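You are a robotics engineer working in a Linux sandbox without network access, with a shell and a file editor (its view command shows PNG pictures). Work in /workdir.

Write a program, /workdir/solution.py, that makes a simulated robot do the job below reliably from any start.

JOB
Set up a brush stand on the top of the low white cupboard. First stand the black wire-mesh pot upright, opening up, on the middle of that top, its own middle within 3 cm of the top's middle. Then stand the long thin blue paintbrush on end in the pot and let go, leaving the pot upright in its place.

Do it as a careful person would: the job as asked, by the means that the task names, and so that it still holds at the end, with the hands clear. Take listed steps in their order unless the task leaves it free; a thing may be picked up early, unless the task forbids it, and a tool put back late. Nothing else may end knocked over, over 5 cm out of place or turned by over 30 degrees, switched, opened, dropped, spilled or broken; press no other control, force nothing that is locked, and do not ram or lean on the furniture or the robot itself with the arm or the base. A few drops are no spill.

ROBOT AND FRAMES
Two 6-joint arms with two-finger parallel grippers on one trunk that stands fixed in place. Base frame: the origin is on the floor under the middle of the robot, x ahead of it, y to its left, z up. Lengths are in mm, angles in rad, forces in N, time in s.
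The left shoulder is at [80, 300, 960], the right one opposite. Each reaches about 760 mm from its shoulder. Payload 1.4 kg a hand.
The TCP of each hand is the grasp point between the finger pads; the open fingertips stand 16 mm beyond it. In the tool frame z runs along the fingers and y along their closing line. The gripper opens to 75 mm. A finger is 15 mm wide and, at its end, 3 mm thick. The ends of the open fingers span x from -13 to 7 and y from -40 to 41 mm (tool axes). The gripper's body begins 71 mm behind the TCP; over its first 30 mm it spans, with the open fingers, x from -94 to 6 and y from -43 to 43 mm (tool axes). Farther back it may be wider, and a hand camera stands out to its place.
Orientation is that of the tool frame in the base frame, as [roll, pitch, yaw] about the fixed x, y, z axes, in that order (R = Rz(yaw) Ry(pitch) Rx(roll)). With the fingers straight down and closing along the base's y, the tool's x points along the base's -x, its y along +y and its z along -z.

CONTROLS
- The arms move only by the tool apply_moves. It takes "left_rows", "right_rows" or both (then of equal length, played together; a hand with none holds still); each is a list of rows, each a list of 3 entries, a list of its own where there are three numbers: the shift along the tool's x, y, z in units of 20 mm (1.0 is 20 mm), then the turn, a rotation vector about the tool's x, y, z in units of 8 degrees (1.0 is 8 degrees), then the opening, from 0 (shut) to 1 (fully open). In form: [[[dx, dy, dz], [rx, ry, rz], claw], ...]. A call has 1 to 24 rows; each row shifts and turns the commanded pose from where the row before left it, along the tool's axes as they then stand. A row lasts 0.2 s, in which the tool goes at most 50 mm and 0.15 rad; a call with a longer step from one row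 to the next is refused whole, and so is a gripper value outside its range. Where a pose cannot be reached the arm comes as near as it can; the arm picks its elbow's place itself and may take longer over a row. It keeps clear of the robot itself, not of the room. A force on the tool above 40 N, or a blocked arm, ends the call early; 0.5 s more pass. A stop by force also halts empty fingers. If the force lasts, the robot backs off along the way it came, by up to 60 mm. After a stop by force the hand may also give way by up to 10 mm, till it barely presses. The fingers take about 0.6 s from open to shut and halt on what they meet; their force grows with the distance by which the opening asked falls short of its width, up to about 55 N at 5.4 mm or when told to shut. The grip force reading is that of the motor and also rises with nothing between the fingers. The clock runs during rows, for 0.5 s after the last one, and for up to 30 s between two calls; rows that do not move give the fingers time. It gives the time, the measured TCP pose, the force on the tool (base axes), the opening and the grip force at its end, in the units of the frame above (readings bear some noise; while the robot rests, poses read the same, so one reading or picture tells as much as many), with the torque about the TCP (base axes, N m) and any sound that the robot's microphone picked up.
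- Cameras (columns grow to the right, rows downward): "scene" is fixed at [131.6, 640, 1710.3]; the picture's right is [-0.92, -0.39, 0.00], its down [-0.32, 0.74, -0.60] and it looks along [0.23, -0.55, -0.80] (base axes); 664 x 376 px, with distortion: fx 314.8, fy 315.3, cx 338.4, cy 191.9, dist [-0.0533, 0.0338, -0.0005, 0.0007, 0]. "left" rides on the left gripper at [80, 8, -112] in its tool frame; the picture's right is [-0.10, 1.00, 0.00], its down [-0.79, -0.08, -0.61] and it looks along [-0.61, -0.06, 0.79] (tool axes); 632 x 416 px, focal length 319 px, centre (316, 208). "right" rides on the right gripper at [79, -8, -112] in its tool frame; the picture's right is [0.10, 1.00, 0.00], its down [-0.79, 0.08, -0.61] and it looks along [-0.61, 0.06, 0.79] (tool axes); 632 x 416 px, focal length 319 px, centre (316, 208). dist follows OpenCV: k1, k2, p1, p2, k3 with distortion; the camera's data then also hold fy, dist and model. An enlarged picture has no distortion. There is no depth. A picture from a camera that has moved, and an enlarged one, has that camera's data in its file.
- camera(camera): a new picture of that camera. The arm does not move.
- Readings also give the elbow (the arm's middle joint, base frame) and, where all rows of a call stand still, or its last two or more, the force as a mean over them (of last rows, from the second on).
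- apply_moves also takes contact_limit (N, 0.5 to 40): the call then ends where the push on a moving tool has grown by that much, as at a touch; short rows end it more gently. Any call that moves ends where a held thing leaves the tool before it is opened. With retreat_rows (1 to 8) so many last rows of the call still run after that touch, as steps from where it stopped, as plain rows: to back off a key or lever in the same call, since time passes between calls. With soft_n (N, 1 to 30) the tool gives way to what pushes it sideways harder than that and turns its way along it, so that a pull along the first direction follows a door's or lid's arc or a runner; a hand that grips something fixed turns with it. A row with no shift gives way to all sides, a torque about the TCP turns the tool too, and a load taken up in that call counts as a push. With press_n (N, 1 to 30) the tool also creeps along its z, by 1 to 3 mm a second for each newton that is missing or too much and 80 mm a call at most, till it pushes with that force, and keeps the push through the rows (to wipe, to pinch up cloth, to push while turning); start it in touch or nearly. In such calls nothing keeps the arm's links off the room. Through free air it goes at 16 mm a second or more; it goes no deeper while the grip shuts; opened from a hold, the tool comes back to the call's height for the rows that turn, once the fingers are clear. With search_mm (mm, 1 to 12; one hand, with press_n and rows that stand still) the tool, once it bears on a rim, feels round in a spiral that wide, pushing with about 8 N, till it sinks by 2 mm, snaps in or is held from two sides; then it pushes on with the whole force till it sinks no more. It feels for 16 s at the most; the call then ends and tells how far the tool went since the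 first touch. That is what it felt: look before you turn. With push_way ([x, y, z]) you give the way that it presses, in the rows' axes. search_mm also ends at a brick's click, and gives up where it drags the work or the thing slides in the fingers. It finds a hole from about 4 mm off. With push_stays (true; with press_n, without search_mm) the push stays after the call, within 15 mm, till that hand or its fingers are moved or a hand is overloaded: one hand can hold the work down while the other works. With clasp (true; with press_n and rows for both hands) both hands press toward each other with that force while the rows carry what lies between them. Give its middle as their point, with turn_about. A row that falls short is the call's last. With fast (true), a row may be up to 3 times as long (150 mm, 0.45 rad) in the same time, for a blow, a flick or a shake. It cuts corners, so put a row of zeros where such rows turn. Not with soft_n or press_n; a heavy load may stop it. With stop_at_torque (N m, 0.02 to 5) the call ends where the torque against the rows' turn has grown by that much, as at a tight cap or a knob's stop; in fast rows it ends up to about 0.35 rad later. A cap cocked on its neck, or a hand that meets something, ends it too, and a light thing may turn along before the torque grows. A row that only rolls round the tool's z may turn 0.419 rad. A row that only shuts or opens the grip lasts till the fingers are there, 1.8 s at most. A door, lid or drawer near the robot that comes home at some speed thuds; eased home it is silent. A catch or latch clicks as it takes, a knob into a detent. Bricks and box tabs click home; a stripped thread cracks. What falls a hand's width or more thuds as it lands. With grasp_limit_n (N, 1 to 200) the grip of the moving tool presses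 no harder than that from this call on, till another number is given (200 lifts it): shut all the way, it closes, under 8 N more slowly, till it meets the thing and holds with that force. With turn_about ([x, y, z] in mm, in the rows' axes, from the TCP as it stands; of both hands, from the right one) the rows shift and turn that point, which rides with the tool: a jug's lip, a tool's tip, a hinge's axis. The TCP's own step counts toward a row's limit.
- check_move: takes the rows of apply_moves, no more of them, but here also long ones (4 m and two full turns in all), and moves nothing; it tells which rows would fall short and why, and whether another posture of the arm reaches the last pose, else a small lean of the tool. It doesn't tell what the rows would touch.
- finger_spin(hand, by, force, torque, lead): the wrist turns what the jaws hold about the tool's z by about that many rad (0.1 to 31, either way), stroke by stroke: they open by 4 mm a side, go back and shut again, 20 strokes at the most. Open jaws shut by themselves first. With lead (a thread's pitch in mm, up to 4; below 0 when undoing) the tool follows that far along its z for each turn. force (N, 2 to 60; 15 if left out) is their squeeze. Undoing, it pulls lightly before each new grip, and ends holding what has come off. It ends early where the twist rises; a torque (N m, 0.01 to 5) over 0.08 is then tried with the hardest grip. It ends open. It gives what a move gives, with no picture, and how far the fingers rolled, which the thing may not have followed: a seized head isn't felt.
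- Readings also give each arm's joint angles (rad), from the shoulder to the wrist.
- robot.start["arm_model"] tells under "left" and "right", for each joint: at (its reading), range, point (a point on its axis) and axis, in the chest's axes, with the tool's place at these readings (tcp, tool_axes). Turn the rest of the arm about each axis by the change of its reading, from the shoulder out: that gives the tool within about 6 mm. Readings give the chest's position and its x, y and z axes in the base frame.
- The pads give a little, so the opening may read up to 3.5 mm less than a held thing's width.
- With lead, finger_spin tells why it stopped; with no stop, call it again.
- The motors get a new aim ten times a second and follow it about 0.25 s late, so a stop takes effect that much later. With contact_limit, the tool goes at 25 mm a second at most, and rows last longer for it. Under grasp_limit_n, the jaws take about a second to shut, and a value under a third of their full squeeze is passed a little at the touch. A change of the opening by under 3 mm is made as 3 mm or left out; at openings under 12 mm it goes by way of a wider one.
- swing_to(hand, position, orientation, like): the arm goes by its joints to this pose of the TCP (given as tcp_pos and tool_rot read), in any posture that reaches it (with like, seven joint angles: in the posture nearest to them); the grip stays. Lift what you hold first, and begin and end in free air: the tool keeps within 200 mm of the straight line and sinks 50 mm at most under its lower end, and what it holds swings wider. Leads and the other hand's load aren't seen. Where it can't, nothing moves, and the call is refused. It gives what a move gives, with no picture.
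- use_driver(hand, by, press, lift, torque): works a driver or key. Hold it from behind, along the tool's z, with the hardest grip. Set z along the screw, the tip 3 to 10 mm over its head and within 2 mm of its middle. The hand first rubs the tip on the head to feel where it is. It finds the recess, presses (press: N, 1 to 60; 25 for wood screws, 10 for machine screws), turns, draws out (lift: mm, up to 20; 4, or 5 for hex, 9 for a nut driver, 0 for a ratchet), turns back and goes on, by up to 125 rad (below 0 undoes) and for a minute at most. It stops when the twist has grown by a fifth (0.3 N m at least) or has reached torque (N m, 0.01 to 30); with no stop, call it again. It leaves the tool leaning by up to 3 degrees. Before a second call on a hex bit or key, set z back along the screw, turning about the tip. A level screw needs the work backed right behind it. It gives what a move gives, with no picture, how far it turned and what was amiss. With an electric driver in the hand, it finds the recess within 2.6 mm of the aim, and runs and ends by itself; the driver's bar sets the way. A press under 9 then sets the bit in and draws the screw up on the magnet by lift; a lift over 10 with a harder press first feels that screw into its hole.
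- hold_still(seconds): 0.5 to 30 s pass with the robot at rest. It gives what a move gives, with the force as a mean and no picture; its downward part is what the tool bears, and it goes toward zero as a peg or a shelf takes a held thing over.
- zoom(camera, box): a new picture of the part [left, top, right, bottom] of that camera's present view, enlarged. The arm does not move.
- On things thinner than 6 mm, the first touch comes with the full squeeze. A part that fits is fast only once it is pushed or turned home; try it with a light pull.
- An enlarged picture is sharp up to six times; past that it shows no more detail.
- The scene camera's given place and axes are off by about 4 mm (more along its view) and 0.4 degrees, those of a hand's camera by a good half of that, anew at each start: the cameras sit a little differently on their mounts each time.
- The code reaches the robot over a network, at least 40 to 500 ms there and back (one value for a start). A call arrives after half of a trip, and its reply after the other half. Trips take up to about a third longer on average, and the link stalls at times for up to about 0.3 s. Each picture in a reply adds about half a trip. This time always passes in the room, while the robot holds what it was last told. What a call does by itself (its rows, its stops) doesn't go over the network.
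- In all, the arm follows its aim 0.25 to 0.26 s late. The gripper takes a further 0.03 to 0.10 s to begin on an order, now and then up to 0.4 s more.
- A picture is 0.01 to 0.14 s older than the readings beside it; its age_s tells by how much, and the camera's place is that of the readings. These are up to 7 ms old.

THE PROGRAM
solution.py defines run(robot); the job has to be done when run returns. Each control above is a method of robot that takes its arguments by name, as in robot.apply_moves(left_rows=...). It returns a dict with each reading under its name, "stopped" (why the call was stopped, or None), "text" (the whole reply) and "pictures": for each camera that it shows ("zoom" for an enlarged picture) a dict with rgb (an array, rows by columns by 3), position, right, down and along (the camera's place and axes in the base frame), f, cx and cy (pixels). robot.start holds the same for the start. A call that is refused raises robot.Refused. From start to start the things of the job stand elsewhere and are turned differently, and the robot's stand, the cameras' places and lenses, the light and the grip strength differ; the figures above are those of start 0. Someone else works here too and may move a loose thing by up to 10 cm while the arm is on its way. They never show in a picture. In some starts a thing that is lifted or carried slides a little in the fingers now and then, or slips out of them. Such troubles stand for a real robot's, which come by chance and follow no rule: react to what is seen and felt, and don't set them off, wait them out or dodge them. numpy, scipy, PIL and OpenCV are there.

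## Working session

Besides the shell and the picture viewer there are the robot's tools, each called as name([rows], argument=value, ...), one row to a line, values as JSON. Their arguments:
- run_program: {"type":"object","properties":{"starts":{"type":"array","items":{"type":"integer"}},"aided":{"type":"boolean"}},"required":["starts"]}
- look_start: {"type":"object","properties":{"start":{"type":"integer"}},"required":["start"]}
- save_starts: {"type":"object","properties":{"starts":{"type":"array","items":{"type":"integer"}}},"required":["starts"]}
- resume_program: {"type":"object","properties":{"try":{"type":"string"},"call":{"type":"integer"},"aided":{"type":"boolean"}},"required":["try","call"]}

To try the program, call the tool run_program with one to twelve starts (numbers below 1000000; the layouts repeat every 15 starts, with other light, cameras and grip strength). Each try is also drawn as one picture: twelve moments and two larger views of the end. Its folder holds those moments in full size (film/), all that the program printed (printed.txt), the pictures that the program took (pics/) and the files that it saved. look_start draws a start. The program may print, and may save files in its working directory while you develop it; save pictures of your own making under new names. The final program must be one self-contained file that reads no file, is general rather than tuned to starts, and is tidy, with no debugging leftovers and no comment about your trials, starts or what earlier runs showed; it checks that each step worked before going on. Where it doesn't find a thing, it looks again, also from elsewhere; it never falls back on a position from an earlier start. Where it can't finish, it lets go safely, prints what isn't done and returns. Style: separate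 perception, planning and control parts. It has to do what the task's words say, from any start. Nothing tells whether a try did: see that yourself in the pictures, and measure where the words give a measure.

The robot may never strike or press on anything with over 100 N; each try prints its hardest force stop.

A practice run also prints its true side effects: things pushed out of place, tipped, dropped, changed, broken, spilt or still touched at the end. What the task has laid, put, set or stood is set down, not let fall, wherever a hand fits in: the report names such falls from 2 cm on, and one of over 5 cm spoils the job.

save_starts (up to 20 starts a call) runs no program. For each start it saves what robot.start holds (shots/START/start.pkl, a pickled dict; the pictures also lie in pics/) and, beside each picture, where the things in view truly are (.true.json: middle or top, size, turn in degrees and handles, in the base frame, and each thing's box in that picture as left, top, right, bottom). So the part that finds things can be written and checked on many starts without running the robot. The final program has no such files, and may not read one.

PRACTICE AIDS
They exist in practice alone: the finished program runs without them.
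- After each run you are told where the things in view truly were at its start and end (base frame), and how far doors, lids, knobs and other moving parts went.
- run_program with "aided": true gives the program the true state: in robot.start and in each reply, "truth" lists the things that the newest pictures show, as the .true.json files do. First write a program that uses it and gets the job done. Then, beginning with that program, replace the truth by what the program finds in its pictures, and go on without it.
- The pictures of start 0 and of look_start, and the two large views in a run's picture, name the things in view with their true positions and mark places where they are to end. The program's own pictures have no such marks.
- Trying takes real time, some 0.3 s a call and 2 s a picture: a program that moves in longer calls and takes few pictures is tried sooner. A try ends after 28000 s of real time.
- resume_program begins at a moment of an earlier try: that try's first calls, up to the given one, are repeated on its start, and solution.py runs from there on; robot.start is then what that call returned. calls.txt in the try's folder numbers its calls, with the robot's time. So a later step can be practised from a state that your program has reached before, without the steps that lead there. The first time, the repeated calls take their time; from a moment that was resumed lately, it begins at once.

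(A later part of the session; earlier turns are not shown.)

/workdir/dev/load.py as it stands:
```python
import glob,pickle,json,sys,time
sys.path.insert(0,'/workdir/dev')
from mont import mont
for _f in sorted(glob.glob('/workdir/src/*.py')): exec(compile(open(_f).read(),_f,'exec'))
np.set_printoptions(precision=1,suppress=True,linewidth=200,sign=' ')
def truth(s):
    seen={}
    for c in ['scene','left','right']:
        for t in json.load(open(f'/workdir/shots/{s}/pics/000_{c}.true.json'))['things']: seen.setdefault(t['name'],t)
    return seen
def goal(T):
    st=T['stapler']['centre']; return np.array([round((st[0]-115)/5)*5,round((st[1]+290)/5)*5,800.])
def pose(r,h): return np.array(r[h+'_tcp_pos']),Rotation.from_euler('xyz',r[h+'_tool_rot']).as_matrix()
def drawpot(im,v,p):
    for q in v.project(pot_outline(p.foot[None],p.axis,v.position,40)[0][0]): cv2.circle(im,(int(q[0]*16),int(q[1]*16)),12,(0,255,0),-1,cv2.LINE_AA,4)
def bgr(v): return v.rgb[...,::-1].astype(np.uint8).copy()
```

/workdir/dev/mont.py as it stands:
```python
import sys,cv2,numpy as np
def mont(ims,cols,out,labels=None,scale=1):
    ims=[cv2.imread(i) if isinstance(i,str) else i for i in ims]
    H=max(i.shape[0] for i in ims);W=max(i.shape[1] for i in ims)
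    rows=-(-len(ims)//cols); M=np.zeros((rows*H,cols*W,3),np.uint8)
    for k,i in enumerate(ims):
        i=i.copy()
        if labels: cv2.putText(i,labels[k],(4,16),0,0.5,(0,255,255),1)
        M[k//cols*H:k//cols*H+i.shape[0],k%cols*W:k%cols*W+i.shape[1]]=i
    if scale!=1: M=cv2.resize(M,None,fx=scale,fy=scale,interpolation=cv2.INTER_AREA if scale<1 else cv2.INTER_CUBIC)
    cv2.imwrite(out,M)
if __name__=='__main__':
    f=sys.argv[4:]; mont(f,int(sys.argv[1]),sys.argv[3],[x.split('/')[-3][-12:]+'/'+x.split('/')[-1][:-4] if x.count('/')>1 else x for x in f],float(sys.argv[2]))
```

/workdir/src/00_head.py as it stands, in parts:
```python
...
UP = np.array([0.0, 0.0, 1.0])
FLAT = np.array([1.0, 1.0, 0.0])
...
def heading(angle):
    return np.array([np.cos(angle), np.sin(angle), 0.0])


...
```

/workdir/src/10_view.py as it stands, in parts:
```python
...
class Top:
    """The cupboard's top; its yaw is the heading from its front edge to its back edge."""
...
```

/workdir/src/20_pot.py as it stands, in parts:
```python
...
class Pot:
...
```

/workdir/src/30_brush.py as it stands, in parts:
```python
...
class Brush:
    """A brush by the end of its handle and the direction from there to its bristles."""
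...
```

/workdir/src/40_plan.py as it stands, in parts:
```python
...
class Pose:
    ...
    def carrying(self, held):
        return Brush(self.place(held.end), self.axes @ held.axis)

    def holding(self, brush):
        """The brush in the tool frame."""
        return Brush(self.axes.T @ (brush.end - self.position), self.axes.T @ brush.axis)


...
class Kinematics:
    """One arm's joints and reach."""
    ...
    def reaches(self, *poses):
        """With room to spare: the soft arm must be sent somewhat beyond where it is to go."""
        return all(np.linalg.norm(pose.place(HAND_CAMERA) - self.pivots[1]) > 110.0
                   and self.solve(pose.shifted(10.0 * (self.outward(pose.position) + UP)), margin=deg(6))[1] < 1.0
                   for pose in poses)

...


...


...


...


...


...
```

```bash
        return next((pose for pose in poses if self.reaches(pose)), None)

    def azimuth(self, point):
        return bearing(point - self.base)

    def outward(self, point):
        return heading(self.azimuth(point))

    def polar(self, azimuth, radius, z, tilt):
        return Pose(self.base + radius * heading(azimuth) + z * UP, tool_axes(azimuth, tilt))


def rest_pose(arm):
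    return arm.polar(0.0, 240.0, TRAVEL_Z + 20.0, deg(10))


def folded_pose(arm, azimuth):
    """Drawn in so far that the arm can swing round without sweeping over the cupboard."""
    return arm.polar(azimuth, 200.0, 1050.0, deg(35))


def look_pose(arm, place):
    """From where the hand's camera sees all of a pot at this place, or None."""
    return arm.first_reached(
        Pose(place * FLAT - (50.0 + 2.3 * tilt) * arm.outward(place) + UP * (TRAVEL_Z + 20.0),
             tool_axes(arm.azimuth(place), deg(tilt))) for tilt in (35, 25, 15, 45, 5, 55))


def watch_pose(arm, place):
    """From where the other hand's camera sees both the pot and a brush held over it."""
    azimuth = arm.azimuth(place - np.array([0.0, 60.0, 0.0]))
    return Pose(place * FLAT - 190.0 * heading(azimuth) + UP * (TOP_Z + 350.0), tool_axes(azimuth, deg(43)))


def raised_pose(arm, pose):
    """Over this pose at the height for travel, tilted outward and drawn in as the reach needs."""
    outward = arm.outward(pose.position)
    position = pose.position * FLAT + UP * max(TRAVEL_Z, pose.position[2])
    return arm.first_reached(Pose(position - back * outward, turn(deg(tilt) * np.cross(outward, UP)) @ pose.axes)
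                             for back in (0.0, 30.0, 60.0) for tilt in (0, 8, 16, 24)) or Pose(position, pose.axes)


def pinch_pose(arm, pot, tilt):
    """One finger in the pot and one outside, on the rim at the arm's right."""
    azimuth = arm.azimuth(pot.mouth)
    return Pose(pot.mouth - PINCH_OFFSET * heading(azimuth + np.pi / 2) - PINCH_DEPTH * pot.axis,
                tool_axes(azimuth, tilt))


def plan_pinch_tilt(arm, pot, shift):
    """The steepest hand with which the arm reaches the pot both here and shifted, or None."""
    for tilt in deg(np.arange(46, 71, 4)):
        pinches = [pinch_pose(arm, Pot(pot.foot + offset, UP), tilt) for offset in (0.0, shift)]
        if arm.reaches(*pinches, *(pinch.shifted(UP * (POT_HOVER + 5.0)) for pinch in pinches)):
            return tilt
    return None


def hand_is_clear(pose, pot):
    """Whether the half-open hand at this pose keeps off the pot."""
    slices = [(-13, 7, 22, 16), (-40, 7, 32, -13), (-67, 7, 42, -42), (-94, 7, 55, -71), (-94, 95, 55, -100)]
    points = pose.place(np.array([[x, y, z] for low, high, half, z in slices
                                  for x in np.linspace(low, high, 7) for y in np.linspace(-half, half, 5)]))
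    beside = np.linalg.norm((points - pot.foot) * FLAT, axis=1) > POT_RADIUS + 18.0
    return bool((beside | (points[:, 2] > TOP_Z + POT_HEIGHT + 10.0)).all())


@dataclass
class Grasp:
    """A way to take the lying brush: so far from its handle's end, with the hand so tilted.

    With sense 1 the handle lies on the camera's side, which puts it down when the hand comes level.
    """
    distance: float
    tilt: float
    sense: int

    def pose(self, arm, brush):
        point = brush.at(self.distance)
        fingers = tool_axes(arm.azimuth(point), self.tilt)[:, 2]
        closing = unit(np.cross(self.sense * brush.axis, fingers))
        return Pose(point - (FINGERTIP - BRUSH_RADIUS) * fingers,
                    np.column_stack([np.cross(closing, fingers), closing, fingers]))

    def works(self, arm, brush, pot):
        pose = self.pose(arm, brush)
        return hand_is_clear(pose, pot) and arm.reaches(pose.shifted(UP * BRUSH_HOVER), pose)


def upright_pose(arm, held, end, lean):
    """The pose that puts the held brush's end there, leaning so much away from the arm."""
    axes = tool_axes(arm.azimuth(end), np.pi / 2 - lean + np.arctan2(held.axis[2], -held.axis[0]))
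    return Pose(end - axes @ held.end, axes)


@dataclass
class Insertion:
    """The poses by which the held brush goes into the pot."""
    before: Pose
    over: Pose
    inside: Pose
    standing: Pose


def plan_insertion(arm, held, pot):
    """Enter nearly upright, then lean the brush the way that it will rest; None if out of reach."""
    outward, floor = arm.outward(pot.mouth), pot.mouth - UP * (POT_HEIGHT - POT_FLOOR)
    if held.end[0] < POT_HEIGHT + 15.0 or abs(np.arctan2(held.axis[2], -held.axis[0])) > deg(35):
        return None
    for entry in deg([10, 5, 0, -5]):
        before, over = (upright_pose(arm, held, pot.mouth + 35.0 * UP - back * outward, entry) for back in (90, 0))
        if not arm.reaches(over, before):
            continue
        for lean in deg([26, 22, 18, 14, 10, 5]):
            back = outward * np.tan(lean) * 42.0
            inside = upright_pose(arm, held, pot.mouth - 35.0 * UP - back / 4, (entry + lean) / 2)
            standing = upright_pose(arm, held, floor - back, lean)
            if standing.axes[2, 2] < 0.1 and arm.reaches(standing, inside):
                return Insertion(before, over, inside, standing)
    return None


def plan_direct_grasp(arm, brush, pot):
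    """A grasp from which the brush can go straight into the pot, or None."""
    for tilt in deg(np.arange(0, 21, 5)):
        for distance in (BRUSH_BELLY, BRUSH_BELLY - 12.0):
            grasp = Grasp(distance, tilt, 1)
            if grasp.works(arm, brush, pot) and plan_insertion(arm, grasp.pose(arm, brush).holding(brush), pot):
                return grasp
    return None


def plan_any_grasp(arm, brush, pot, top):
    """A grasp that will do for laying the brush elsewhere, or None."""
    grasps = [Grasp(distance, deg(tilt), sense) for distance in (120.0, 145.0, 90.0, 60.0, 175.0, 35.0)
              for tilt in range(0, 46, 5) for sense in (1, -1) if top.margin(brush.at(distance)) > -10.0]
    grasps.sort(key=lambda grasp: grasp.tilt + abs(grasp.distance - 120.0) / 200.0)
    return next((grasp for grasp in grasps if grasp.works(arm, brush, pot)), None)


def plan_laying(arm, held, near, pot, top, clutter):
    """A pose that lays the held brush on a free, handy part of the top near a place; or None."""
    sense = 1 if held.axis[0] < 0 else -1
    level = turn([0, -np.arctan2(sense * held.axis[2], -sense * held.axis[0]), 0])
    options = []
    for middle in top.grid(40.0) + UP * BRUSH_RADIUS:
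        for roll in deg([-90, -45, 0, 45, 90]):
            axis = heading(arm.azimuth(middle) + roll)
            brush = Brush(middle - axis * BRUSH_LENGTH / 2, axis)
            if (top.margin(brush.at(np.array([0.0, BRUSH_LENGTH]))).min() > 25.0
                    and brush.distance(np.array([top.middle, pot.foot])).min() > POT_RADIUS + 50.0
                    and flat_distance(middle, arm.base) < 430.0):
                crowding = np.sum(brush.distance(clutter) < 30.0)
                options.append((flat_distance(middle, near) + 20.0 * crowding, brush))
    for _, brush in sorted(options, key=lambda option: option[0]):
        axes = tool_axes(bearing(sense * brush.axis), 0.0) @ level
        pose = Pose(brush.end - axes @ held.end, axes)
        if (hand_is_clear(pose, pot) and arm.reaches(pose, pose.shifted(UP * BRUSH_HOVER))
                and Grasp(BRUSH_BELLY, deg(5), 1).works(arm, brush, pot)):
            return pose
    return None


def line_path(start, goal, step):
    """Poses along the straight line, at most a step apart."""
    shift, rotation = goal.position - start.position, turn_between(start.axes, goal.axes)
    count = int(max(np.linalg.norm(shift) / step, np.linalg.norm(rotation) / (step / 300.0))) + 1
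    return [Pose(start.position + share * shift, start.axes @ turn(share * rotation))
            for share in np.linspace(0, 1, count + 1)]


def joint_path(arm, joints, start, goal):
    """Poses along which all joints turn evenly, so that the wrist never winds past its stops."""
    first, last = arm.solve(start, joints)[0], arm.solve(goal)[0]
    length = np.linalg.norm(goal.position - start.position)
    count = int(max(length / 25.0, abs(last - first).max() / 0.1)) + 2
    while True:
        path = [arm.forward(first + share * (last - first))[0] for share in np.linspace(0, 1, count + 1)]
        if all(np.linalg.norm(b.position - a.position) < 40.0 and np.linalg.norm(turn_between(a.axes, b.axes)) < 0.13
               for a, b in zip(path, path[1:])):
            return path
        count += 2
E
cat > src/50_control.py <<'E'


# ---------------------------------------------------------------------------------------------
# Control
# ---------------------------------------------------------------------------------------------

FULL_OPENING, GRIP_FORCE = 75.0, 25.0
ROW_SHIFT, ROW_TURN, ROWS_PER_CALL = 20.0, deg(8), 24


class Setback(Exception):
    """A step did not work; the job takes stock and tries again."""


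class Arm:
    """Moves one arm from where its readings say it is, and works its gripper and camera."""

    def __init__(self, robot, side):
        self.robot, self.side, self.reading = robot, side, robot.start
        self.model = Kinematics(robot.start, side)
        self.opening = FULL_OPENING

    @property
    def pose(self):
        return Pose(np.array(self.reading[f"{self.side}_tcp_pos"], float),
                    Rotation.from_euler("xyz", self.reading[f"{self.side}_tool_rot"]).as_matrix())

    @property
    def height(self):
        return self.pose.position[2]

    @property
    def holds(self):
        return self.opening == 0 and self.reading[f"{self.side}_width"] > 1.0

    def look(self):
        return View(self.robot.camera(camera=self.side)["pictures"][self.side])

    def follow(self, path, **options):
        rows = [[(a.axes.T @ (b.position - a.position) / ROW_SHIFT).tolist(),
                 (turn_between(a.axes, b.axes) / ROW_TURN).tolist(), self.opening / FULL_OPENING]
                for a, b in zip(path, path[1:])]
        for first in range(0, len(rows), ROWS_PER_CALL):
            try:
                self.reading = self.robot.apply_moves(
                    **{f"{self.side}_rows": rows[first:first + ROWS_PER_CALL]}, **options)
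            except self.robot.Refused as refusal:
                raise Setback(f"a move was refused: {refusal}") from refusal
            dev_move(self, path)  # DEV
            if self.reading["stopped"]:
                raise Setback(f"the {self.side} arm was stopped: {self.reading['stopped']}")

    def miss(self, pose):
        return float(np.linalg.norm(self.pose.position - pose.position))

    def is_at(self, pose):
        return self.miss(pose) < 15.0 and np.linalg.norm(turn_between(self.pose.axes, pose.axes)) < deg(6)

    def settle(self, pose, within):
        """Make up for what the soft joints fell short by."""
        for _ in range(3):
            if self.miss(pose) <= within:
                return
            self.follow(line_path(self.pose, pose, 15.0))
        if self.miss(pose) > within + 12.0:
            raise Setback(f"the {self.side} hand did not get to its place")

    def go(self, pose, step=25.0, within=15.0):
        self.follow(line_path(self.pose, pose, step))
        self.settle(pose, within)

    def swing(self, pose, within=15.0):
        if not self.is_at(pose):
            joints = np.array(self.reading[f"{self.side}_joint angles"])[self.model.moving]
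            self.follow(joint_path(self.model, joints, self.pose, pose))
        self.settle(pose, within)

    def lift(self, distance):
        self.go(self.pose.shifted(UP * distance), 10.0, 6.0)

    def rise(self):
        """Up to the height for travel."""
        if self.height < TRAVEL_Z - 12.0:
            self.go(raised_pose(self.model, self.pose), 20.0, 10.0)

    def travel(self, pose, within=15.0):
        """Up, across and down, so as to pass over what stands on the top."""
        self.rise()
        if pose.position[2] < TRAVEL_Z - 12.0:
            self.swing(raised_pose(self.model, pose))
            self.go(pose, 20.0, within)
        else:
            self.swing(pose, within)

    def touch_down(self, pose, early=12.0, late=10.0):
        """Down to the pose in small steps until the hand stops following; then ease the push."""
        if self.height > pose.position[2] + early:
            self.follow(line_path(self.pose, pose.shifted(UP * 8.0), 8.0))
        stalls = 0
        while self.height > pose.position[2] - late:
            before = self.height
            self.nudge((pose.position - self.pose.position) * FLAT * (stalls == 0) / 2 - 5.0 * UP)
            stalls = stalls + 1 if before - self.height < 1.5 else 0
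            if stalls >= (1 if self.height < pose.position[2] + early / 2 else 3):
                self.nudge(4.0 * stalls * UP)
                break

    def nudge(self, offset):
        self.follow(line_path(self.pose, self.pose.shifted(offset), 10.0))

    def grip(self, opening):
        self.opening = opening
        self.follow([self.pose, self.pose], grasp_limit_n=GRIP_FORCE)


class SceneCamera:
    def __init__(self, robot):
        self.robot = robot
        self.whole = View(robot.start["pictures"]["scene"])

    def look(self):
        self.whole = View(self.robot.camera(camera="scene")["pictures"]["scene"])
        return self.whole

    def zoom(self, points):
        """An enlarged view of the part of the picture that holds these points."""
        pixels = self.whole.project(points)
        low = np.clip(pixels.min(axis=0) - 12, 0, self.whole.size - 60)
        high = np.clip(pixels.max(axis=0) + 12, low + 60, self.whole.size)
        box = [int(edge) for edge in (*low, *high)]
        return View(self.robot.zoom(camera="scene", box=box)["pictures"]["zoom"])
E
cat > src/60_job.py <<'E'


# ---------------------------------------------------------------------------------------------
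# The job
# ---------------------------------------------------------------------------------------------

ROUNDS = 12
AIM_TOLERANCE, END_TOLERANCE = 13.0, 22.0
ASIDE = deg(70)


class Job:
    """The right arm does the work; the left one lends its camera and otherwise keeps aside."""

    def __init__(self, robot):
        self.right, self.left = Arm(robot, "right"), Arm(robot, "left")
        self.scene = SceneCamera(robot)
        self.top = self.clutter = None
        self.pot = None                      # as the right hand's camera last saw it
        self.camera_offset = np.zeros(3)     # from where the scene camera puts the pot to there
        self.pot_placed = self.brush_stands = False
        self.placings = 0

    def advance(self):
        """Take stock, and do the next thing that is not done. True when all is done."""
        if self.top is None:
            self.survey()
        view = self.locate_pot()
        self.brush_stands = self.check_brush(view)
        shift = self.measure_pot_shift()
        lenient = self.pot_placed or self.brush_stands or self.placings >= 3
        self.pot_placed = np.linalg.norm(shift) < (END_TOLERANCE if lenient else AIM_TOLERANCE)
        print(f"The pot is {np.linalg.norm(shift):.0f} mm from the middle of the top.")
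        if not self.pot_placed:
            if self.brush_stands or not self.clear_middle():
                self.move_pot(shift)
        elif not self.brush_stands:
            self.stand_brush()
        return self.pot_placed and self.brush_stands

    # The left arm.

    def fold_left(self, azimuth):
        arm, model = self.left, self.left.model
        if arm.is_at(folded_pose(model, azimuth)):
            return
        present = model.azimuth(arm.pose.position)
        if arm.height < TRAVEL_Z:
            arm.go(model.polar(present, 180.0, TRAVEL_Z, deg(10)))
        arm.swing(folded_pose(model, present))
        arm.swing(folded_pose(model, azimuth))

    def ready_left(self):
        self.fold_left(self.left.model.azimuth(watch_pose(self.left.model, self.pot.foot).position))

    def watch_pot(self):
        """The left hand's view of the pot and what is over it, and the pot as it sees it."""
        pose = watch_pose(self.left.model, self.pot.foot)
        if not self.left.is_at(pose):
            self.ready_left()
            self.left.swing(pose)
        view = self.left.look()
        return view, find_pot_by_hand(view, self.pot.foot * FLAT + UP * TOP_Z, 50.0)

    # Finding things.

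    def clear_view(self):
        self.right.travel(rest_pose(self.right.model))
        self.fold_left(ASIDE)

    def survey(self):
        self.clear_view()
        view = self.scene.look()
        self.top = find_top(view) or find_top(View(self.scene.robot.start["pictures"]["scene"]))
        if self.top is None:
            raise Setback("the cupboard's top is not to be seen")
        self.clutter = find_clutter(view, self.top)
        print("   top", self.top.middle.round(1), np.degrees(self.top.yaw).round(1), len(self.clutter))  # DEV

    def search_places(self):
        """Places from which the right hand's camera covers its side of the top."""
        side = np.sign((self.right.model.base - self.top.middle) @ heading(self.top.yaw + np.pi / 2))
        return [self.top.point(back, side * along) for along in (0.0, 160.0, 310.0) for back in (40.0, -100.0)]

    def likely_pot_places(self):
        if self.pot is not None:
            yield self.pot.foot
        self.clear_view()
        hint = find_pot_in_scene(self.scene.look(), self.top.grid(4.0), 0.6)
        if hint is not None:
            yield hint.foot
        yield from self.search_places()

    def look_at(self, place):
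        pose = look_pose(self.right.model, place)
        if pose is None:
            return None
        self.right.opening = FULL_OPENING
        self.right.travel(pose)
        return self.right.look()

    def locate_pot(self):
        """Find the pot with the right hand's camera; gives the view in which it was found."""
        for place in self.likely_pot_places():
            for _ in range(3):
                view = self.look_at(place)
                pot = view and find_pot_by_hand(view, place * FLAT + UP * TOP_Z, 130.0)
                if pot is None:
                    break
                if flat_distance(pot.foot, place) < 45.0:
                    self.pot = pot
                    return view
                place = pot.foot
        self.pot_placed = self.brush_stands = False
        raise Setback("no upright pot is to be seen")

    def measure_pot_shift(self):
        """From the pot to the top's middle, both seen by the scene camera wherever it can."""
        self.fold_left(ASIDE)
        feet = places_round(self.pot.foot * FLAT + UP * TOP_Z, 40.0, [0.0], 4.0)
        view = self.scene.zoom(places_round(self.pot.middle, 80.0, [-50.0, 50.0], 40.0))
        seen = find_pot_in_scene(view, feet, 0.7)
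        if seen is not None:
            self.camera_offset = (self.pot.foot - seen.foot) * FLAT
        return (self.top.middle + self.camera_offset - self.pot.foot) * FLAT

    def brush_in_scene(self):
        view = self.scene.zoom(self.top.grid(40.0))
        return self.on_top(find_brush(view, self.top.middle + UP * BRUSH_RADIUS, UP, TOP_LENGTH * 0.6))

    def brush_by_hand(self, view, place):
        return self.on_top(find_brush(view, place * FLAT + UP * (TOP_Z + BRUSH_RADIUS), UP, 260.0))

    def on_top(self, brush):
        return brush if brush is not None and self.top.margin(brush.middle) > -2 * DOOR_THICKNESS else None

    def locate_brush(self):
        self.clear_view()
        brush = self.brush_in_scene()
        for place in self.search_places():
            if brush is None and (view := self.look_at(place)) is not None:
                brush = self.brush_by_hand(view, place)
        if brush is None:
            raise Setback("the brush is not to be seen on the top")
        return brush

    def check_brush(self, view):
        """Whether the brush stands in the pot, judged by both hands' cameras."""
        sighting = brush_sighting(view, self.pot)
        if sighting is None or flat_distance(self.pot.foot, self.top.middle) > 130.0:
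            return False
        side_view, pot = self.watch_pot()
        return brush_is_inside(sighting, brush_sighting(side_view, pot or self.pot))

    # The pot.

    def clear_middle(self):
        """Lay the brush elsewhere if it lies where the pot is to stand; tells whether it did."""
        brush = self.brush_in_scene()
        if brush is None or brush.distance(self.top.middle) > POT_RADIUS + 18.0:
            return False
        held, _ = self.pick_brush(brush, for_pot=False)
        self.lay_brush(held)
        return True

    def move_pot(self, shift):
        arm, model = self.right, self.right.model
        tilt = plan_pinch_tilt(model, self.pot, shift)
        if tilt is None:
            raise Setback("the pot or the top's middle is out of reach")
        pot = self.line_up_on_pot(tilt)
        arm.go(pinch_pose(model, pot, tilt), 10.0, 2.5)
        setting = pinch_pose(model, Pot(pot.foot + shift, pot.axis), tilt)
        try:
            arm.grip(0.0)
            if not arm.holds:
                raise Setback("the fingers missed the pot's rim")
            setting.position[2] = arm.height
            arm.lift(POT_LIFT)
            arm.go(setting.shifted(UP * POT_LIFT), 20.0, 4.0)
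            if not arm.holds:
                raise Setback("the pot slipped out of the fingers")
            self.pot = Pot(pot.foot + shift, UP)
            self.placings += 1
        finally:
            self.set_pot_down(setting.position[2])

    def line_up_on_pot(self, tilt):
        """Bring the open fingers over the rim; gives the pot as it is seen from there."""
        arm, pot = self.right, self.pot
        arm.opening = 44.0
        for _ in range(4):
            arm.go(pinch_pose(arm.model, pot, tilt).shifted(POT_HOVER * pot.axis), 20.0, 4.0)
            pot = find_pot_by_hand(arm.look(), pot.foot, 45.0)
            if pot is None or flat_distance(pot.mouth, self.pot.mouth) > 25.0:
                raise Setback("the pot is no longer where it was")
            if arm.miss(pinch_pose(arm.model, pot, tilt).shifted(POT_HOVER * pot.axis)) < 10.0:
                return pot
        raise Setback("the hand does not line up with the pot")

    def set_pot_down(self, height):
        """Stand the pot where the hand is, if it still has it; then let go and rise off the rim."""
        arm = self.right
        try:
            if arm.holds:
                arm.touch_down(arm.pose.shifted(UP * (height - arm.height)))
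        finally:
            arm.grip(36.0)
            arm.lift(POT_HOVER)

    # The brush.

    def stand_brush(self):
        for _ in range(3):
            held, direct = self.pick_brush(self.locate_brush(), for_pot=True)
            try:
                if direct:
                    self.insert_brush(held)
                    return
            finally:
                self.lay_brush(held)
        raise Setback("the brush does not come to lie so that it can be stood in the pot")

    def plan_grasp(self, brush, for_pot):
        direct = plan_direct_grasp(self.right.model, brush, self.pot) if for_pot else None
        grasp = direct or plan_any_grasp(self.right.model, brush, self.pot, self.top)
        if grasp is None:
            raise Setback("the brush lies out of the hand's reach")
        print("   grasp", grasp, direct is not None)  # DEV
        return grasp, direct is not None

    def pick_brush(self, brush, for_pot):
        """Gives the brush in the tool frame, and whether it can go into the pot from this grasp."""
        arm = self.right
        arm.opening, grasp = 32.0, None
        for _ in range(6):
            if grasp is None:
                grasp, direct = self.plan_grasp(brush, for_pot)
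                arm.travel(grasp.pose(arm.model, brush).shifted(UP * BRUSH_HOVER), 4.0)
            else:
                arm.go(grasp.pose(arm.model, brush).shifted(UP * BRUSH_HOVER), 15.0, 3.0)
            expected, brush = brush, self.brush_by_hand(arm.look(), brush.middle)
            if brush is None:
                raise Setback("the brush is no longer where it was")
            if flat_distance(brush.middle, expected.middle) > 35.0 or brush.axis @ expected.axis < np.cos(deg(12)):
                grasp = None
            elif flat_distance(grasp.pose(arm.model, brush).position, arm.pose.position) < 8.0:
                return self.close_on_brush(brush, grasp.pose(arm.model, brush)), direct
        raise Setback("the hand does not line up with the brush")

    def close_on_brush(self, brush, pose):
        arm = self.right
        arm.touch_down(pose)
        if abs(pose.axes[2, 1]) > np.sin(deg(7)):
            arm.grip(16.0)
            arm.touch_down(pose)
        arm.grip(0.0)
        if not arm.holds:
            arm.grip(32.0)
            raise Setback("the fingers missed the brush")
        return pose.holding(brush)

    def lay_brush(self, held):
        """Lay the brush on the top, if the hand still has it."""
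        arm = self.right
        try:
            if arm.holds:
                pose = plan_laying(arm.model, held, arm.pose.carrying(held).middle, self.pot, self.top, self.clutter)
                if pose is None:
                    raise Setback("there is no free place for the brush")
                self.fold_left(ASIDE)
                self.carry_brush(pose.shifted(UP * BRUSH_HOVER))
                arm.touch_down(pose)
                arm.grip(28.0)
                arm.lift(BRUSH_HOVER)
        finally:
            if not arm.holds:
                arm.opening = max(arm.opening, 28.0)

    def carry_brush(self, pose):
        if self.right.height < TOP_Z + BRUSH_HOVER:
            self.right.lift(BRUSH_HOVER)
        self.right.travel(pose, 5.0)

    def insertion(self, held):
        plan = plan_insertion(self.right.model, held, self.pot)
        if plan is None:
            raise Setback("the brush cannot go into the pot as it is held")
        return plan

    def measure_held(self, held):
        """The brush in the tool frame, from where the left hand's camera sees it against the pot."""
        view, pot = self.watch_pot()
        if pot is None or flat_distance(pot.mouth, self.pot.mouth) > 40.0:
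            raise Setback("the pot is no longer where it was")
        pose = self.right.pose
        expected = pose.carrying(held).middle + pot.mouth - self.pot.mouth
        brush = find_brush(view, expected, pose.axes[:, 1], 160.0, 12.0)
        if brush is None or brush.axis[2] < 0 or not self.right.holds:
            raise Setback("the brush is not to be seen in the hand")
        level = turn(np.cross(pot.axis, UP))
        held = pose.holding(Brush(self.pot.mouth + level @ (brush.end - pot.mouth), level @ brush.axis))
        print("   held", held.end.round(1), held.axis.round(2))  # DEV
        return held

    def insert_brush(self, held):
        arm, plan = self.right, self.insertion(held)
        self.ready_left()
        self.carry_brush(plan.before)
        try:
            for _ in range(3):
                arm.go(plan.over, 20.0, 4.0)
                held = self.measure_held(held)
                plan = self.insertion(held)
                if flat_distance(arm.pose.carrying(held).end, self.pot.mouth) < 12.0:
                    break
            else:
                raise Setback("the brush does not line up with the pot")
            arm.go(plan.inside, 10.0, 6.0)
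            arm.go(plan.standing, 8.0, 4.0)
            view, pot = self.watch_pot()
            if brush_sighting(view, pot or self.pot) is None:
                raise Setback("the brush did not go into the pot")
        except Setback:
            if arm.holds:
                arm.go(plan.over, 10.0)
            arm.go(plan.before)
            raise
        arm.grip(40.0)
        arm.go(arm.pose.shifted(-90.0 * arm.pose.axes[:, 2]), 15.0)

    def finish(self):
        """Let go of anything still held, as low as the hand gets, and take both hands away."""
        arm = self.right
        if arm.holds:
            arm.touch_down(arm.pose.shifted(UP * (TOP_Z + FINGERTIP - arm.height)))
            arm.grip(36.0)
        self.clear_view()


def run(robot):
    job = Job(robot)
    for _ in range(ROUNDS):
        try:
            if job.advance():
                break
        except Setback as setback:
            print(f"Setback: {setback}.")
    try:
        job.finish()
    except Setback as setback:
        print(f"The hands are not clear: {setback}.")
    if not job.pot_placed:
        print("Not done: the pot does not stand on the middle of the top.")
    if not job.brush_stands:
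        print("Not done: the brush does not stand in the pot.")
    if job.pot_placed and job.brush_stands:
        print("Done: the pot stands on the middle of the top with the brush in it.")
E
cat > dev/tail.py <<'E'


def dev_move(arm, path):
    import inspect
    r = arm.reading
    names = [f.function for f in inspect.stack()[2:6] if f.function not in ("run", "<module>", "advance")]
    known = ('time_s','tcp_pos','tool_rot','ft_force','torque','width','finger_force','joint angles','elbow','chest position','chest axes','stops so far')
    extra = [l for l in r['text'].split('\n') if l.split(':')[0].replace('left_','').replace('right_','') not in known and 'joints allow' not in l and 'mean force' not in l]
    print(f"{r['time_s']:6.1f}", arm.side[0], "<".join(names), "to", path[-1].position.round().astype(int).tolist(), "err", (arm.pose.position - path[-1].position).round().astype(int).tolist(),
          "Fz", round(r[arm.side + '_ft_force'][2]), "w", r[arm.side + '_width'], extra or "")
E
cat > dev/build.sh <<'E'
#!/bin/bash
# dev build keeps the DEV lines; "final" drops them
cd /workdir
if [ "$1" = final ]; then cat src/*.py | grep -v '# DEV$' > solution.py; else cat src/*.py dev/tail.py > solution.py; fi
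python -c "import ast,sys; ast.parse(open('/workdir/solution.py').read())" && wc -l solution.py
E
chmod +x dev/build.sh; sed -i 's#src/\[0-3\]\*.py#src/*.py#' dev/load.py; dev/build.sh
```

```text
right grip 0 t 15.6 [ 563.6 -140.   893.1] w 7.8 f 25.2 F [0.1, 0.2, 2.8] 
right grip 0 t 41.1 [518.2 -36.4 819.5] w 7.9 f 31.6 F [-6.0, -2.4, 1.8] 
right grip 0 t 17.3 [ 514.8 -204.7  891.8] w 2.7 f 23.9 F [-0.7, -0.5, 1.0] 
right grip 0 t 55.3 [526.7 -75.8 814.3] w 7.0 f 38.0 F [-6.0, -3.2, 3.3] 
right grip 0 t 86.3 [520.4 -38.9 816.4] w 7.8 f 32.7 F [-5.8, -2.4, 3.8] 
right grip 0 t 19.4 [ 466.5 -274.   893.1] w 11.8 f 22.7 F [-0.4, 0.1, -0.3] 
right grip 0 t 56.6 [ 303.1 -144.9  819.2] w 7.8 f 39.9 F [-0.5, -1.3, 6.7] 
right grip 0 t 14.7 [ 557.4 -203.4  894.2] w 7.5 f 39.3 F [2.9, 0.9, 0.7] 
right grip 0 t 40.7 [414.4 -96.6 815.2] w 7.5 f 28.8 F [0.0, -0.4, 6.1] 
right grip 0 t 67.2 [ 431.3 -124.8  815.7] w 8.3 f 30.3 F [2.6, 1.2, 6.6] 
right grip 0 t 17.6 [ 595.2 -155.4  892.2] w 5.9 f 24.5 F [0.3, 0.7, 2.1] 
right grip 0 t 45.3 [ 470.4 -130.6  814.5] w 8.0 f 43.5 F [-2.5, -0.5, 6.0] 
1196 solution.py
```

```bash
cd /workdir && cat > dev/t_plan.py <<'E'
exec(open('/workdir/dev/load.py').read())
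for s in range(15):
    st=pickle.load(open(f'shots/{s}/start.pkl','rb')); T=truth(s); g=goal(T); K=Kinematics(st,'right'); KL=Kinematics(st,'left'); top=Top(g,0.)
    t0=time.time()
    pot=Pot(np.array(T['pen pot']['centre'])-49*UP,UP); a=heading(np.radians(T['fine brush']['yaw'])); b=Brush(np.array(T['fine brush']['centre'])*FLAT+804.5*UP-112.5*a,a)
    tilt=plan_pinch_tilt(K,pot,(g-pot.foot)*FLAT); pg=Pot(g,UP)
    lt=[round(np.degrees(np.arccos(-look_pose(K,p).axes[2,2]))) for p in(pot.foot,g)]
    gr=plan_direct_grasp(K,b,pg); out=''
    if gr is None:
        gr=plan_any_grasp(K,b,pg,top); held=gr.pose(K,b).holding(b); lay=plan_laying(K,held,b.middle,pg,top,np.zeros((0,3)))
        b2=lay.carrying(held); out=f'relay {gr} -> {(b2.middle-g).round()} {b2.axis.round(2)}'; b=b2; gr=plan_direct_grasp(K,b,pg)
    held=gr.pose(K,b).holding(b); ins=plan_insertion(K,held,pg)
    lean=[round(np.degrees(np.arccos(p.carrying(held).axis[2]))) for p in(ins.over,ins.standing)]
    print(s,g[:2],'look',lt,'pinch',round(np.degrees(tilt)),'grasp',gr.distance,round(np.degrees(gr.tilt)),'lean',lean,'watch',KL.reaches(watch_pose(KL,g),folded_pose(KL,0)),K.reaches(rest_pose(K)),out,f'{time.time()-t0:.1f}s')
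E
python dev/t_plan.py; python dev/t_brush.py 2>&1 | tail -3
```

```text
0 [ 515.  100.] look [35, 35] pinch 46 grasp 140.0 15 lean [10, 26] watch True True  0.2s
1 [ 565.  100.] look [35, 35] pinch 50 grasp 140.0 0 lean [10, 26] watch True True  0.1s
2 [ 565.  100.] look [35, 35] pinch 50 grasp 140.0 0 lean [10, 26] watch True True relay Grasp(distance=120.0, tilt=np.float64(0.17453292519943295), sense=-1) -> [-120. -240.    4.] [ 0.4 -0.9 -0. ] 0.5s
3 [ 515.  100.] look [35, 35] pinch 46 grasp 140.0 0 lean [10, 26] watch True True  0.1s
4 [ 515.  100.] look [35, 35] pinch 46 grasp 140.0 0 lean [10, 26] watch True True relay Grasp(distance=120.0, tilt=np.float64(0.0), sense=-1) -> [ -80. -240.    4.] [ 0.4 -0.9  0. ] 0.4s
5 [ 515.  100.] look [35, 35] pinch 46 grasp 140.0 0 lean [10, 26] watch True True  0.1s
6 [ 465.  100.] look [35, 35] pinch 46 grasp 140.0 0 lean [10, 26] watch True True  0.1s
7 [ 515.  100.] look [35, 35] pinch 46 grasp 140.0 0 lean [10, 26] watch True True relay Grasp(distance=120.0, tilt=np.float64(0.0), sense=-1) -> [ -80. -200.    4.] [ 0.5 -0.9  0. ] 0.3s
8 [ 565.  150.] look [35, 35] pinch 58 grasp 140.0 0 lean [10, 26] watch True True  0.1s
9 [ 565.  100.] look [35, 35] pinch 50 grasp 140.0 0 lean [10, 26] watch True True  0.1s
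10 [ 515.   50.] look [35, 35] pinch 46 grasp 140.0 0 lean [10, 26] watch True True  0.0s
11 [ 465.  150.] look [35, 35] pinch 46 grasp 140.0 0 lean [10, 26] watch True True relay Grasp(distance=120.0, tilt=np.float64(0.0), sense=-1) -> [ -80. -200.    4.] [ 0.6 -0.8  0. ] 0.3s
12 [ 515.  150.] look [35, 35] pinch 50 grasp 140.0 0 lean [10, 26] watch True True  0.0s
13 [ 515.   50.] look [35, 35] pinch 46 grasp 140.0 0 lean [10, 26] watch True True  0.0s
14 [ 465.  150.] look [35, 35] pinch 46 grasp 140.0 0 lean [10, 26] watch True True relay Grasp(distance=120.0, tilt=np.float64(0.0), sense=-1) -> [ -80. -200.    4.] [ 0.6 -0.8  0. ] 0.2s
    print(tag,'belly err',b.at(140)-t.at(140)-off,'end err',b.end-t.end-off,'ang',round(np.degrees(np.arccos(b.axis@t.axis)),1),*b.info)
                                                                                                                                 ^^^^^^
AttributeError: 'Brush' object has no attribute 'info'
```

run_program(starts=[0,2,6])

```text
start 0: the program ran to its end; ended at 318 s after 161 calls; force stops 0; side effects: none; picture: runs/006_start0/film.png
truly, at the start (base frame, mm): pen pot middle [548.0, -107.0, 849.0], turned -81.0 degrees; craft cupboard top top [515.0, 100.0, 800.0], turned -90.0 degrees; fine brush middle [488.0, -37.0, 805.0], turned 1.0 degrees; desk lamp middle [540.0, 329.0, 1028.0], turned -140.0 degrees; desk lamp switch middle [551.0, 244.0, 822.0], slid to -0.0 (shut 0.0, open 2.0); stapler arm middle [630.0, -191.0, 841.0], turned to -0.0 degrees (shut 0.0, open 9.0); stapler middle [630.0, -190.0, 816.0], turned -90.0 degrees; desk lamp plug middle [708.0, -120.0, 950.0], turned -90.0 degrees; desk lamp cord middle [680.0, -10.0, 821.0]
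truly, at the end (base frame, mm): pen pot middle [524.0, 98.0, 849.0], turned -59.0 degrees; craft cupboard top top [515.0, 100.0, 800.0], turned -90.0 degrees; fine brush middle [540.0, 123.0, 897.0], turned 60.0 degrees; stapler arm middle [630.0, -191.0, 841.0], turned to -0.0 degrees (shut 0.0, open 9.0); stapler middle [630.0, -190.0, 816.0], turned -90.0 degrees; desk lamp plug middle [708.0, -120.0, 950.0], turned -90.0 degrees
truly, parts that move: desk lamp switch slides from 0 (shut) to 2 (open) mm: -0 at the start, -0 to -0 on the way, -0 at the end; stapler arm turns from 0 (shut) to 9 (open) degrees: -0 at the start, -0 to -0 on the way, -0 at the end; right craft cupboard door turns from 0 (shut) to 108 (open) degrees: 0 at the start, 0 to 0 on the way, 0 at the end
t [522.5 132.8 819. ] [-3.2 -9.7] [0.56, 0.56, 0.56]
   inside [[31.6, 40.3], [-6.7, -19.5]]
 263.7 l swing<fold_left<measure_pot_shift to [248, 233, 1050] err [1, 1, 1] Fz 3 w 75.0 
 267.7 l swing<fold_left<measure_pot_shift to [129, 488, 1050] err [-1, -1, -1] Fz -2 w 75.0 
   pot [525.8 106.1 800.5] [ 0.2 -0.4] [0.96, 0.96, 0.35]
The pot is 8 mm from the middle of the top.
 272.2 r swing<travel<clear_view<locate_brush to [300, -300, 968] err [5, 3, -2] Fz 2 w 74.8 
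   brush [576.7  73.  804.5] [ 1.   -0.02  0.  ] 0.914 [109  25] depth 0.0
Setback: the brush lies out of the hand's reach.
 276.2 r swing<travel<look_at<locate_pot to [426, 15, 968] err [-6, -5, 3] Fz -3 w 74.8 
   pot [524.7  99.2 806.1] [ 0.7 -1.4] [0.97, 0.97, 0.97]
 281.4 l swing<fold_left<ready_left<watch_pot to [248, 232, 1050] err [1, 0, -2] Fz 2 w 75.0 
 283.6 l swing<watch_pot<check_brush to [359, 192, 1150] err [-1, 1, -1] Fz -6 w 75.0 
   pot [523.3 131.3 816.3] [ -1.7 -10.1] [0.58, 0.62, 0.58]
   inside [[31.6, 40.2], [-6.3, -18.9]]
 286.9 l swing<fold_left<measure_pot_shift to [248, 232, 1050] err [1, 0, 4] Fz 4 w 75.0 
 290.9 l swing<fold_left<measure_pot_shift to [129, 488, 1050] err [-1, -1, -1] Fz 0 w 75.0 
   pot [525.8 106.1 800.5] [ 0.2 -0.4] [0.96, 0.96, 0.31]
The pot is 8 mm from the middle of the top.
 295.2 r swing<travel<clear_view<locate_brush to [300, -300, 968] err [7, 3, -3] Fz 1 w 74.8 
   brush [576.6  72.9 804.5] [ 1.   -0.02  0.  ] 0.915 [107  25] depth 0.0
Setback: the brush lies out of the hand's reach.
 299.2 r swing<travel<look_at<locate_pot to [426, 14, 968] err [-6, -6, 1] Fz -2 w 74.8 
   pot [524.7  99.2 806.6] [ 0.7 -1.3] [0.96, 0.96, 0.54]
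 304.5 l swing<fold_left<ready_left<watch_pot to [248, 232, 1050] err [2, 1, 1] Fz -1 w 75.0 
 306.7 l swing<watch_pot<check_brush to [359, 192, 1150] err [-1, 0, 0] Fz -6 w 75.0 
   pot [525.9 129.6 814.8] [-2.  -9.9] [0.56, 0.56, 0.6]
   inside [[31.2, 39.9], [-6.5, -19.1]]
 309.9 l swing<fold_left<measure_pot_shift to [248, 232, 1050] err [0, 0, 3] Fz 3 w 75.0 
 313.9 l swing<fold_left<measure_pot_shift to [129, 488, 1050] err [0, -1, 1] Fz 0 w 75.0 
   pot [525.8 106.  800.5] [ 0.2 -0.4] [0.96, 0.96, 0.96]
The pot is 8 mm from the middle of the top.
 318.1 r swing<travel<clear_view<locate_brush to [300, -300, 968] err [9, 6, -2] Fz 2 w 74.8 
   brush [577.1  73.  804.5] [ 1.   -0.02  0.  ] 0.913 [107  26] depth 0.0
Setback: the brush lies out of the hand's reach.
Not done: the brush does not stand in the pot.

start 2: the program ran to its end; ended at 219 s after 141 calls; force stops 0; side effects: none; picture: runs/006_start2/film.png
truly, at the start (base frame, mm): pen pot middle [504.0, -170.0, 849.0], turned 142.0 degrees; craft cupboard top top [565.0, 100.0, 800.0], turned -90.0 degrees; fine brush middle [486.0, -30.0, 805.0], turned 179.0 degrees; desk lamp switch middle [601.0, 244.0, 822.0], slid to -0.0 (shut 0.0, open 2.0); desk lamp middle [590.0, 329.0, 1028.0], turned -140.0 degrees; stapler arm middle [680.0, -191.0, 841.0], turned to -0.0 degrees (shut 0.0, open 9.0); stapler middle [680.0, -190.0, 816.0], turned -90.0 degrees; desk lamp plug middle [758.0, -120.0, 950.0], turned -90.0 degrees; left craft cupboard door middle [354.0, 299.0, 441.0], turned to 0.0 degrees (shut 0.0, open 108.0); desk lamp cord middle [730.0, -10.0, 821.0]
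truly, at the end (base frame, mm): pen pot middle [555.0, 105.0, 849.0], turned 175.0 degrees; craft cupboard top top [565.0, 100.0, 800.0], turned -90.0 degrees; fine brush middle [582.0, 118.0, 896.0], turned 27.0 degrees; stapler arm middle [680.0, -191.0, 841.0], turned to -0.0 degrees (shut 0.0, open 9.0); stapler middle [680.0, -190.0, 816.0], turned -90.0 degrees
truly, parts that move: desk lamp switch slides from 0 (shut) to 2 (open) mm: -0 at the start, -0 to -0 on the way, -0 at the end; stapler arm turns from 0 (shut) to 9 (open) degrees: -0 at the start, -0 to -0 on the way, -0 at the end; left craft cupboard door turns from 0 (shut) to 108 (open) degrees: 0 at the start, 0 to 0 on the way, 0 at the end; right craft cupboard door turns from 0 (shut) to 108 (open) degrees: 0 at the start, 0 to 0 on the way, 0 at the end
3.3] [0.82, 0.98, 0.43]
 174.3 r go<move_pot to [574, 50, 884] err [3, 2, 6] Fz 3 w 44.1 
 175.2 r settle<go<move_pot to [574, 50, 884] err [1, 1, 0] Fz 0 w 44.1 
 178.2 r grip<move_pot to [575, 50, 883] err [0, 0, -3] Fz 0 w 6.2 
 179.7 r go<lift<move_pot to [574, 50, 908] err [-7, -5, -23] Fz -3 w 6.2 
 180.7 r settle<go<lift<move_pot to [574, 50, 908] err [0, -1, -8] Fz -5 w 6.2 
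 181.6 r settle<go<lift<move_pot to [574, 50, 908] err [1, 0, 5] Fz -2 w 6.2 
 182.7 r go<move_pot to [587, 69, 908] err [3, 0, 20] Fz -2 w 6.2 
 183.8 r settle<go<move_pot to [587, 69, 908] err [0, 0, -1] Fz -3 w 6.2 
 185.1 r touch_down<set_pot_down<move_pot to [586, 69, 888] err [0, 1, 5] Fz 1 w 6.2 
 186.0 r nudge<touch_down<set_pot_down<move_pot to [586, 69, 889] err [-1, 0, 0] Fz 2 w 6.2 
 186.9 r nudge<touch_down<set_pot_down<move_pot to [586, 69, 884] err [0, 0, -2] Fz 1 w 6.2 
 187.8 r nudge<touch_down<set_pot_down<move_pot to [586, 69, 877] err [1, 1, 5] Fz 1 w 6.2 
 188.6 r nudge<touch_down<set_pot_down<move_pot to [587, 70, 885] err [0, 0, -4] Fz 1 w 6.2 
 189.7 r grip<set_pot_down<move_pot to [588, 70, 882] err [1, 1, 1] Fz 1 w 36.3 
 191.4 r go<lift<set_pot_down<move_pot to [589, 71, 923] err [-1, -1, -15] Fz -1 w 36.3 
 192.3 r settle<go<lift<set_pot_down to [589, 71, 923] err [2, 1, 10] Fz 1 w 36.3 
 193.2 r settle<go<lift<set_pot_down to [589, 71, 923] err [0, 1, 8] Fz 2 w 36.3 
 194.1 r settle<go<lift<set_pot_down to [589, 71, 923] err [0, -1, 0] Fz -2 w 36.3 
 195.4 r go<rise<travel<look_at to [589, 70, 948] err [-2, -3, -23] Fz -1 w 74.9 
 196.5 r settle<go<rise<travel to [589, 70, 948] err [1, 1, 7] Fz -2 w 74.9 
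 198.6 r swing<travel<look_at<locate_pot to [458, 11, 968] err [4, 3, 4] Fz 2 w 74.9 
   pot [553.3  87.2 784.2] [2.4 3.4] [0.97, 0.97, 0.97]
 204.0 l swing<fold_left<ready_left<watch_pot to [248, 231, 1050] err [1, 3, -1] Fz -5 w 74.9 
 206.5 l swing<watch_pot<check_brush to [387, 179, 1150] err [-1, 1, 1] Fz -5 w 74.9 
   pot [552.9 108.1 804. ] [-0.1 -0.4] [0.72, 0.72, 0.72]
   inside [[33.3, 18.9], [-18.8, -4.1]]
 209.8 l swing<fold_left<measure_pot_shift to [248, 231, 1050] err [1, 0, 4] Fz 4 w 74.9 
 214.0 l swing<fold_left<measure_pot_shift to [128, 488, 1050] err [0, -2, -1] Fz 1 w 74.9 
   pot [553.1 107.7 800.3] [ 0.2 -0.6] [0.64, 0.59, 0.6]
The pot is 4 mm from the middle of the top.
 218.8 r swing<travel<clear_view<finish to [300, -300, 968] err [-2, 1, 6] Fz 2 w 74.9 
Done: the pot stands on the middle of the top with the brush in it.

start 6: the program ran to its end; ended at 919 s after 482 calls; force stops 0; side effects: none; picture: runs/006_start6/film.png
truly, at the start (base frame, mm): pen pot middle [459.0, -239.0, 849.0], turned 40.0 degrees; craft cupboard top top [465.0, 100.0, 800.0], turned -90.0 degrees; fine brush middle [289.0, -124.0, 805.0], turned -77.0 degrees; desk lamp middle [490.0, 329.0, 1028.0], turned -140.0 degrees; desk lamp switch middle [501.0, 244.0, 822.0], slid to -0.0 (shut 0.0, open 2.0); stapler arm middle [580.0, -191.0, 841.0], turned to -0.0 degrees (shut 0.0, open 9.0); stapler middle [580.0, -190.0, 816.0], turned -90.0 degrees; desk lamp cord middle [630.0, -10.0, 821.0]; desk lamp plug middle [658.0, -120.0, 950.0], turned -90.0 degrees
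truly, at the end (base frame, mm): pen pot middle [473.0, 103.0, 849.0], turned 70.0 degrees; craft cupboard top top [465.0, 100.0, 800.0], turned -90.0 degrees; fine brush middle [380.0, -28.0, 803.0], turned -47.0 degrees; stapler arm middle [580.0, -191.0, 841.0], turned to -0.0 degrees (shut 0.0, open 9.0); stapler middle [580.0, -190.0, 816.0], turned -90.0 degrees; desk lamp plug middle [658.0, -120.0, 950.0], turned -90.0 degrees
truly, parts that move: desk lamp switch slides from 0 (shut) to 2 (open) mm: -0 at the start, -0 to -0 on the way, -0 at the end; stapler arm turns from 0 (shut) to 9 (open) degrees: -0 at the start, -0 to -0 on the way, -0 at the end; right craft cupboard door turns from 0 (shut) to 108 (open) degrees: 0 at the start, 0 to 0 on the way, 0 at the end
-37, 820] err [2, 1, 0] Fz 3 w 7.8 
 868.8 l swing<fold_left<ready_left<insert_brush to [250, 238, 1050] err [2, 1, 1] Fz 0 w 75.0 
 870.7 r go<lift<carry_brush<insert_brush to [406, -35, 865] err [-6, -5, -16] Fz -3 w 7.8 
 872.0 r settle<go<lift<carry_brush to [406, -35, 865] err [-1, 0, 0] Fz -4 w 7.8 
 873.9 r go<rise<travel<carry_brush to [405, -36, 948] err [0, 0, -1] Fz -3 w 7.8 
 878.0 r swing<travel<carry_brush<insert_brush to [413, 64, 1090] err [2, 0, 7] Fz 2 w 7.8 
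 879.1 r settle<swing<travel<carry_brush to [413, 64, 1090] err [-1, 0, 0] Fz 3 w 7.8 
 881.0 r go<insert_brush<stand_brush to [476, 129, 1090] err [-4, -2, 6] Fz -2 w 7.8 
 882.1 r settle<go<insert_brush<stand_brush to [476, 129, 1090] err [0, 0, 0] Fz -3 w 7.8 
 884.2 l swing<watch_pot<measure_held<insert_brush to [303, 221, 1150] err [0, -1, -3] Fz -4 w 75.0 
   pot [442.7 136.8 810.5] [ 1.1 -3.5] [0.62, 0.62, 0.6]
 886.7 r go<insert_brush<stand_brush to [476, 129, 1090] err [0, 0, 2] Fz 2 w 7.8 
 888.4 r go<insert_brush<stand_brush to [413, 64, 1090] err [3, 3, -7] Fz 2 w 7.8 
 890.6 l swing<fold_left<lay_brush<stand_brush to [250, 237, 1050] err [-1, 3, 4] Fz 1 w 75.0 
 895.0 l swing<fold_left<lay_brush<stand_brush to [129, 488, 1050] err [-1, -5, 0] Fz 0 w 75.0 
 899.1 r swing<travel<carry_brush<lay_brush to [398, -41, 948] err [1, -1, 3] Fz -2 w 7.8 
 901.1 r go<travel<carry_brush<lay_brush to [398, -41, 861] err [-3, -1, 4] Fz 1 w 7.8 
 902.2 r settle<go<travel<carry_brush to [398, -41, 861] err [1, 2, 0] Fz 2 w 7.8 
 904.1 r touch_down<lay_brush<stand_brush to [398, -41, 824] err [3, 2, 3] Fz 2 w 7.8 
 905.2 r nudge<touch_down<lay_brush<stand_brush to [399, -40, 822] err [0, 0, -1] Fz 1 w 7.8 
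 906.3 r nudge<touch_down<lay_brush<stand_brush to [399, -40, 816] err [1, 0, 3] Fz 4 w 7.8 
 907.4 r nudge<touch_down<lay_brush<stand_brush to [399, -40, 814] err [1, 1, 5] Fz 5 w 7.8 
 908.5 r nudge<touch_down<lay_brush<stand_brush to [400, -39, 823] err [0, 0, -4] Fz 2 w 7.8 
 910.1 r grip<lay_brush<stand_brush to [400, -40, 820] err [-6, -4, 0] Fz 5 w 27.7 
 912.0 r go<lift<lay_brush<stand_brush to [394, -43, 865] err [0, 0, -19] Fz -2 w 27.7 
 913.3 r settle<go<lift<lay_brush to [394, -43, 865] err [1, -1, 1] Fz -3 w 27.7 
Setback: the pot is no longer where it was.
 915.2 r go<rise<travel<clear_view to [396, -44, 948] err [0, 0, -2] Fz -1 w 27.7 
 919.1 r swing<travel<clear_view<finish to [300, -300, 968] err [-2, 1, 1] Fz 2 w 27.7 
Not done: the brush does not stand in the pot.
```

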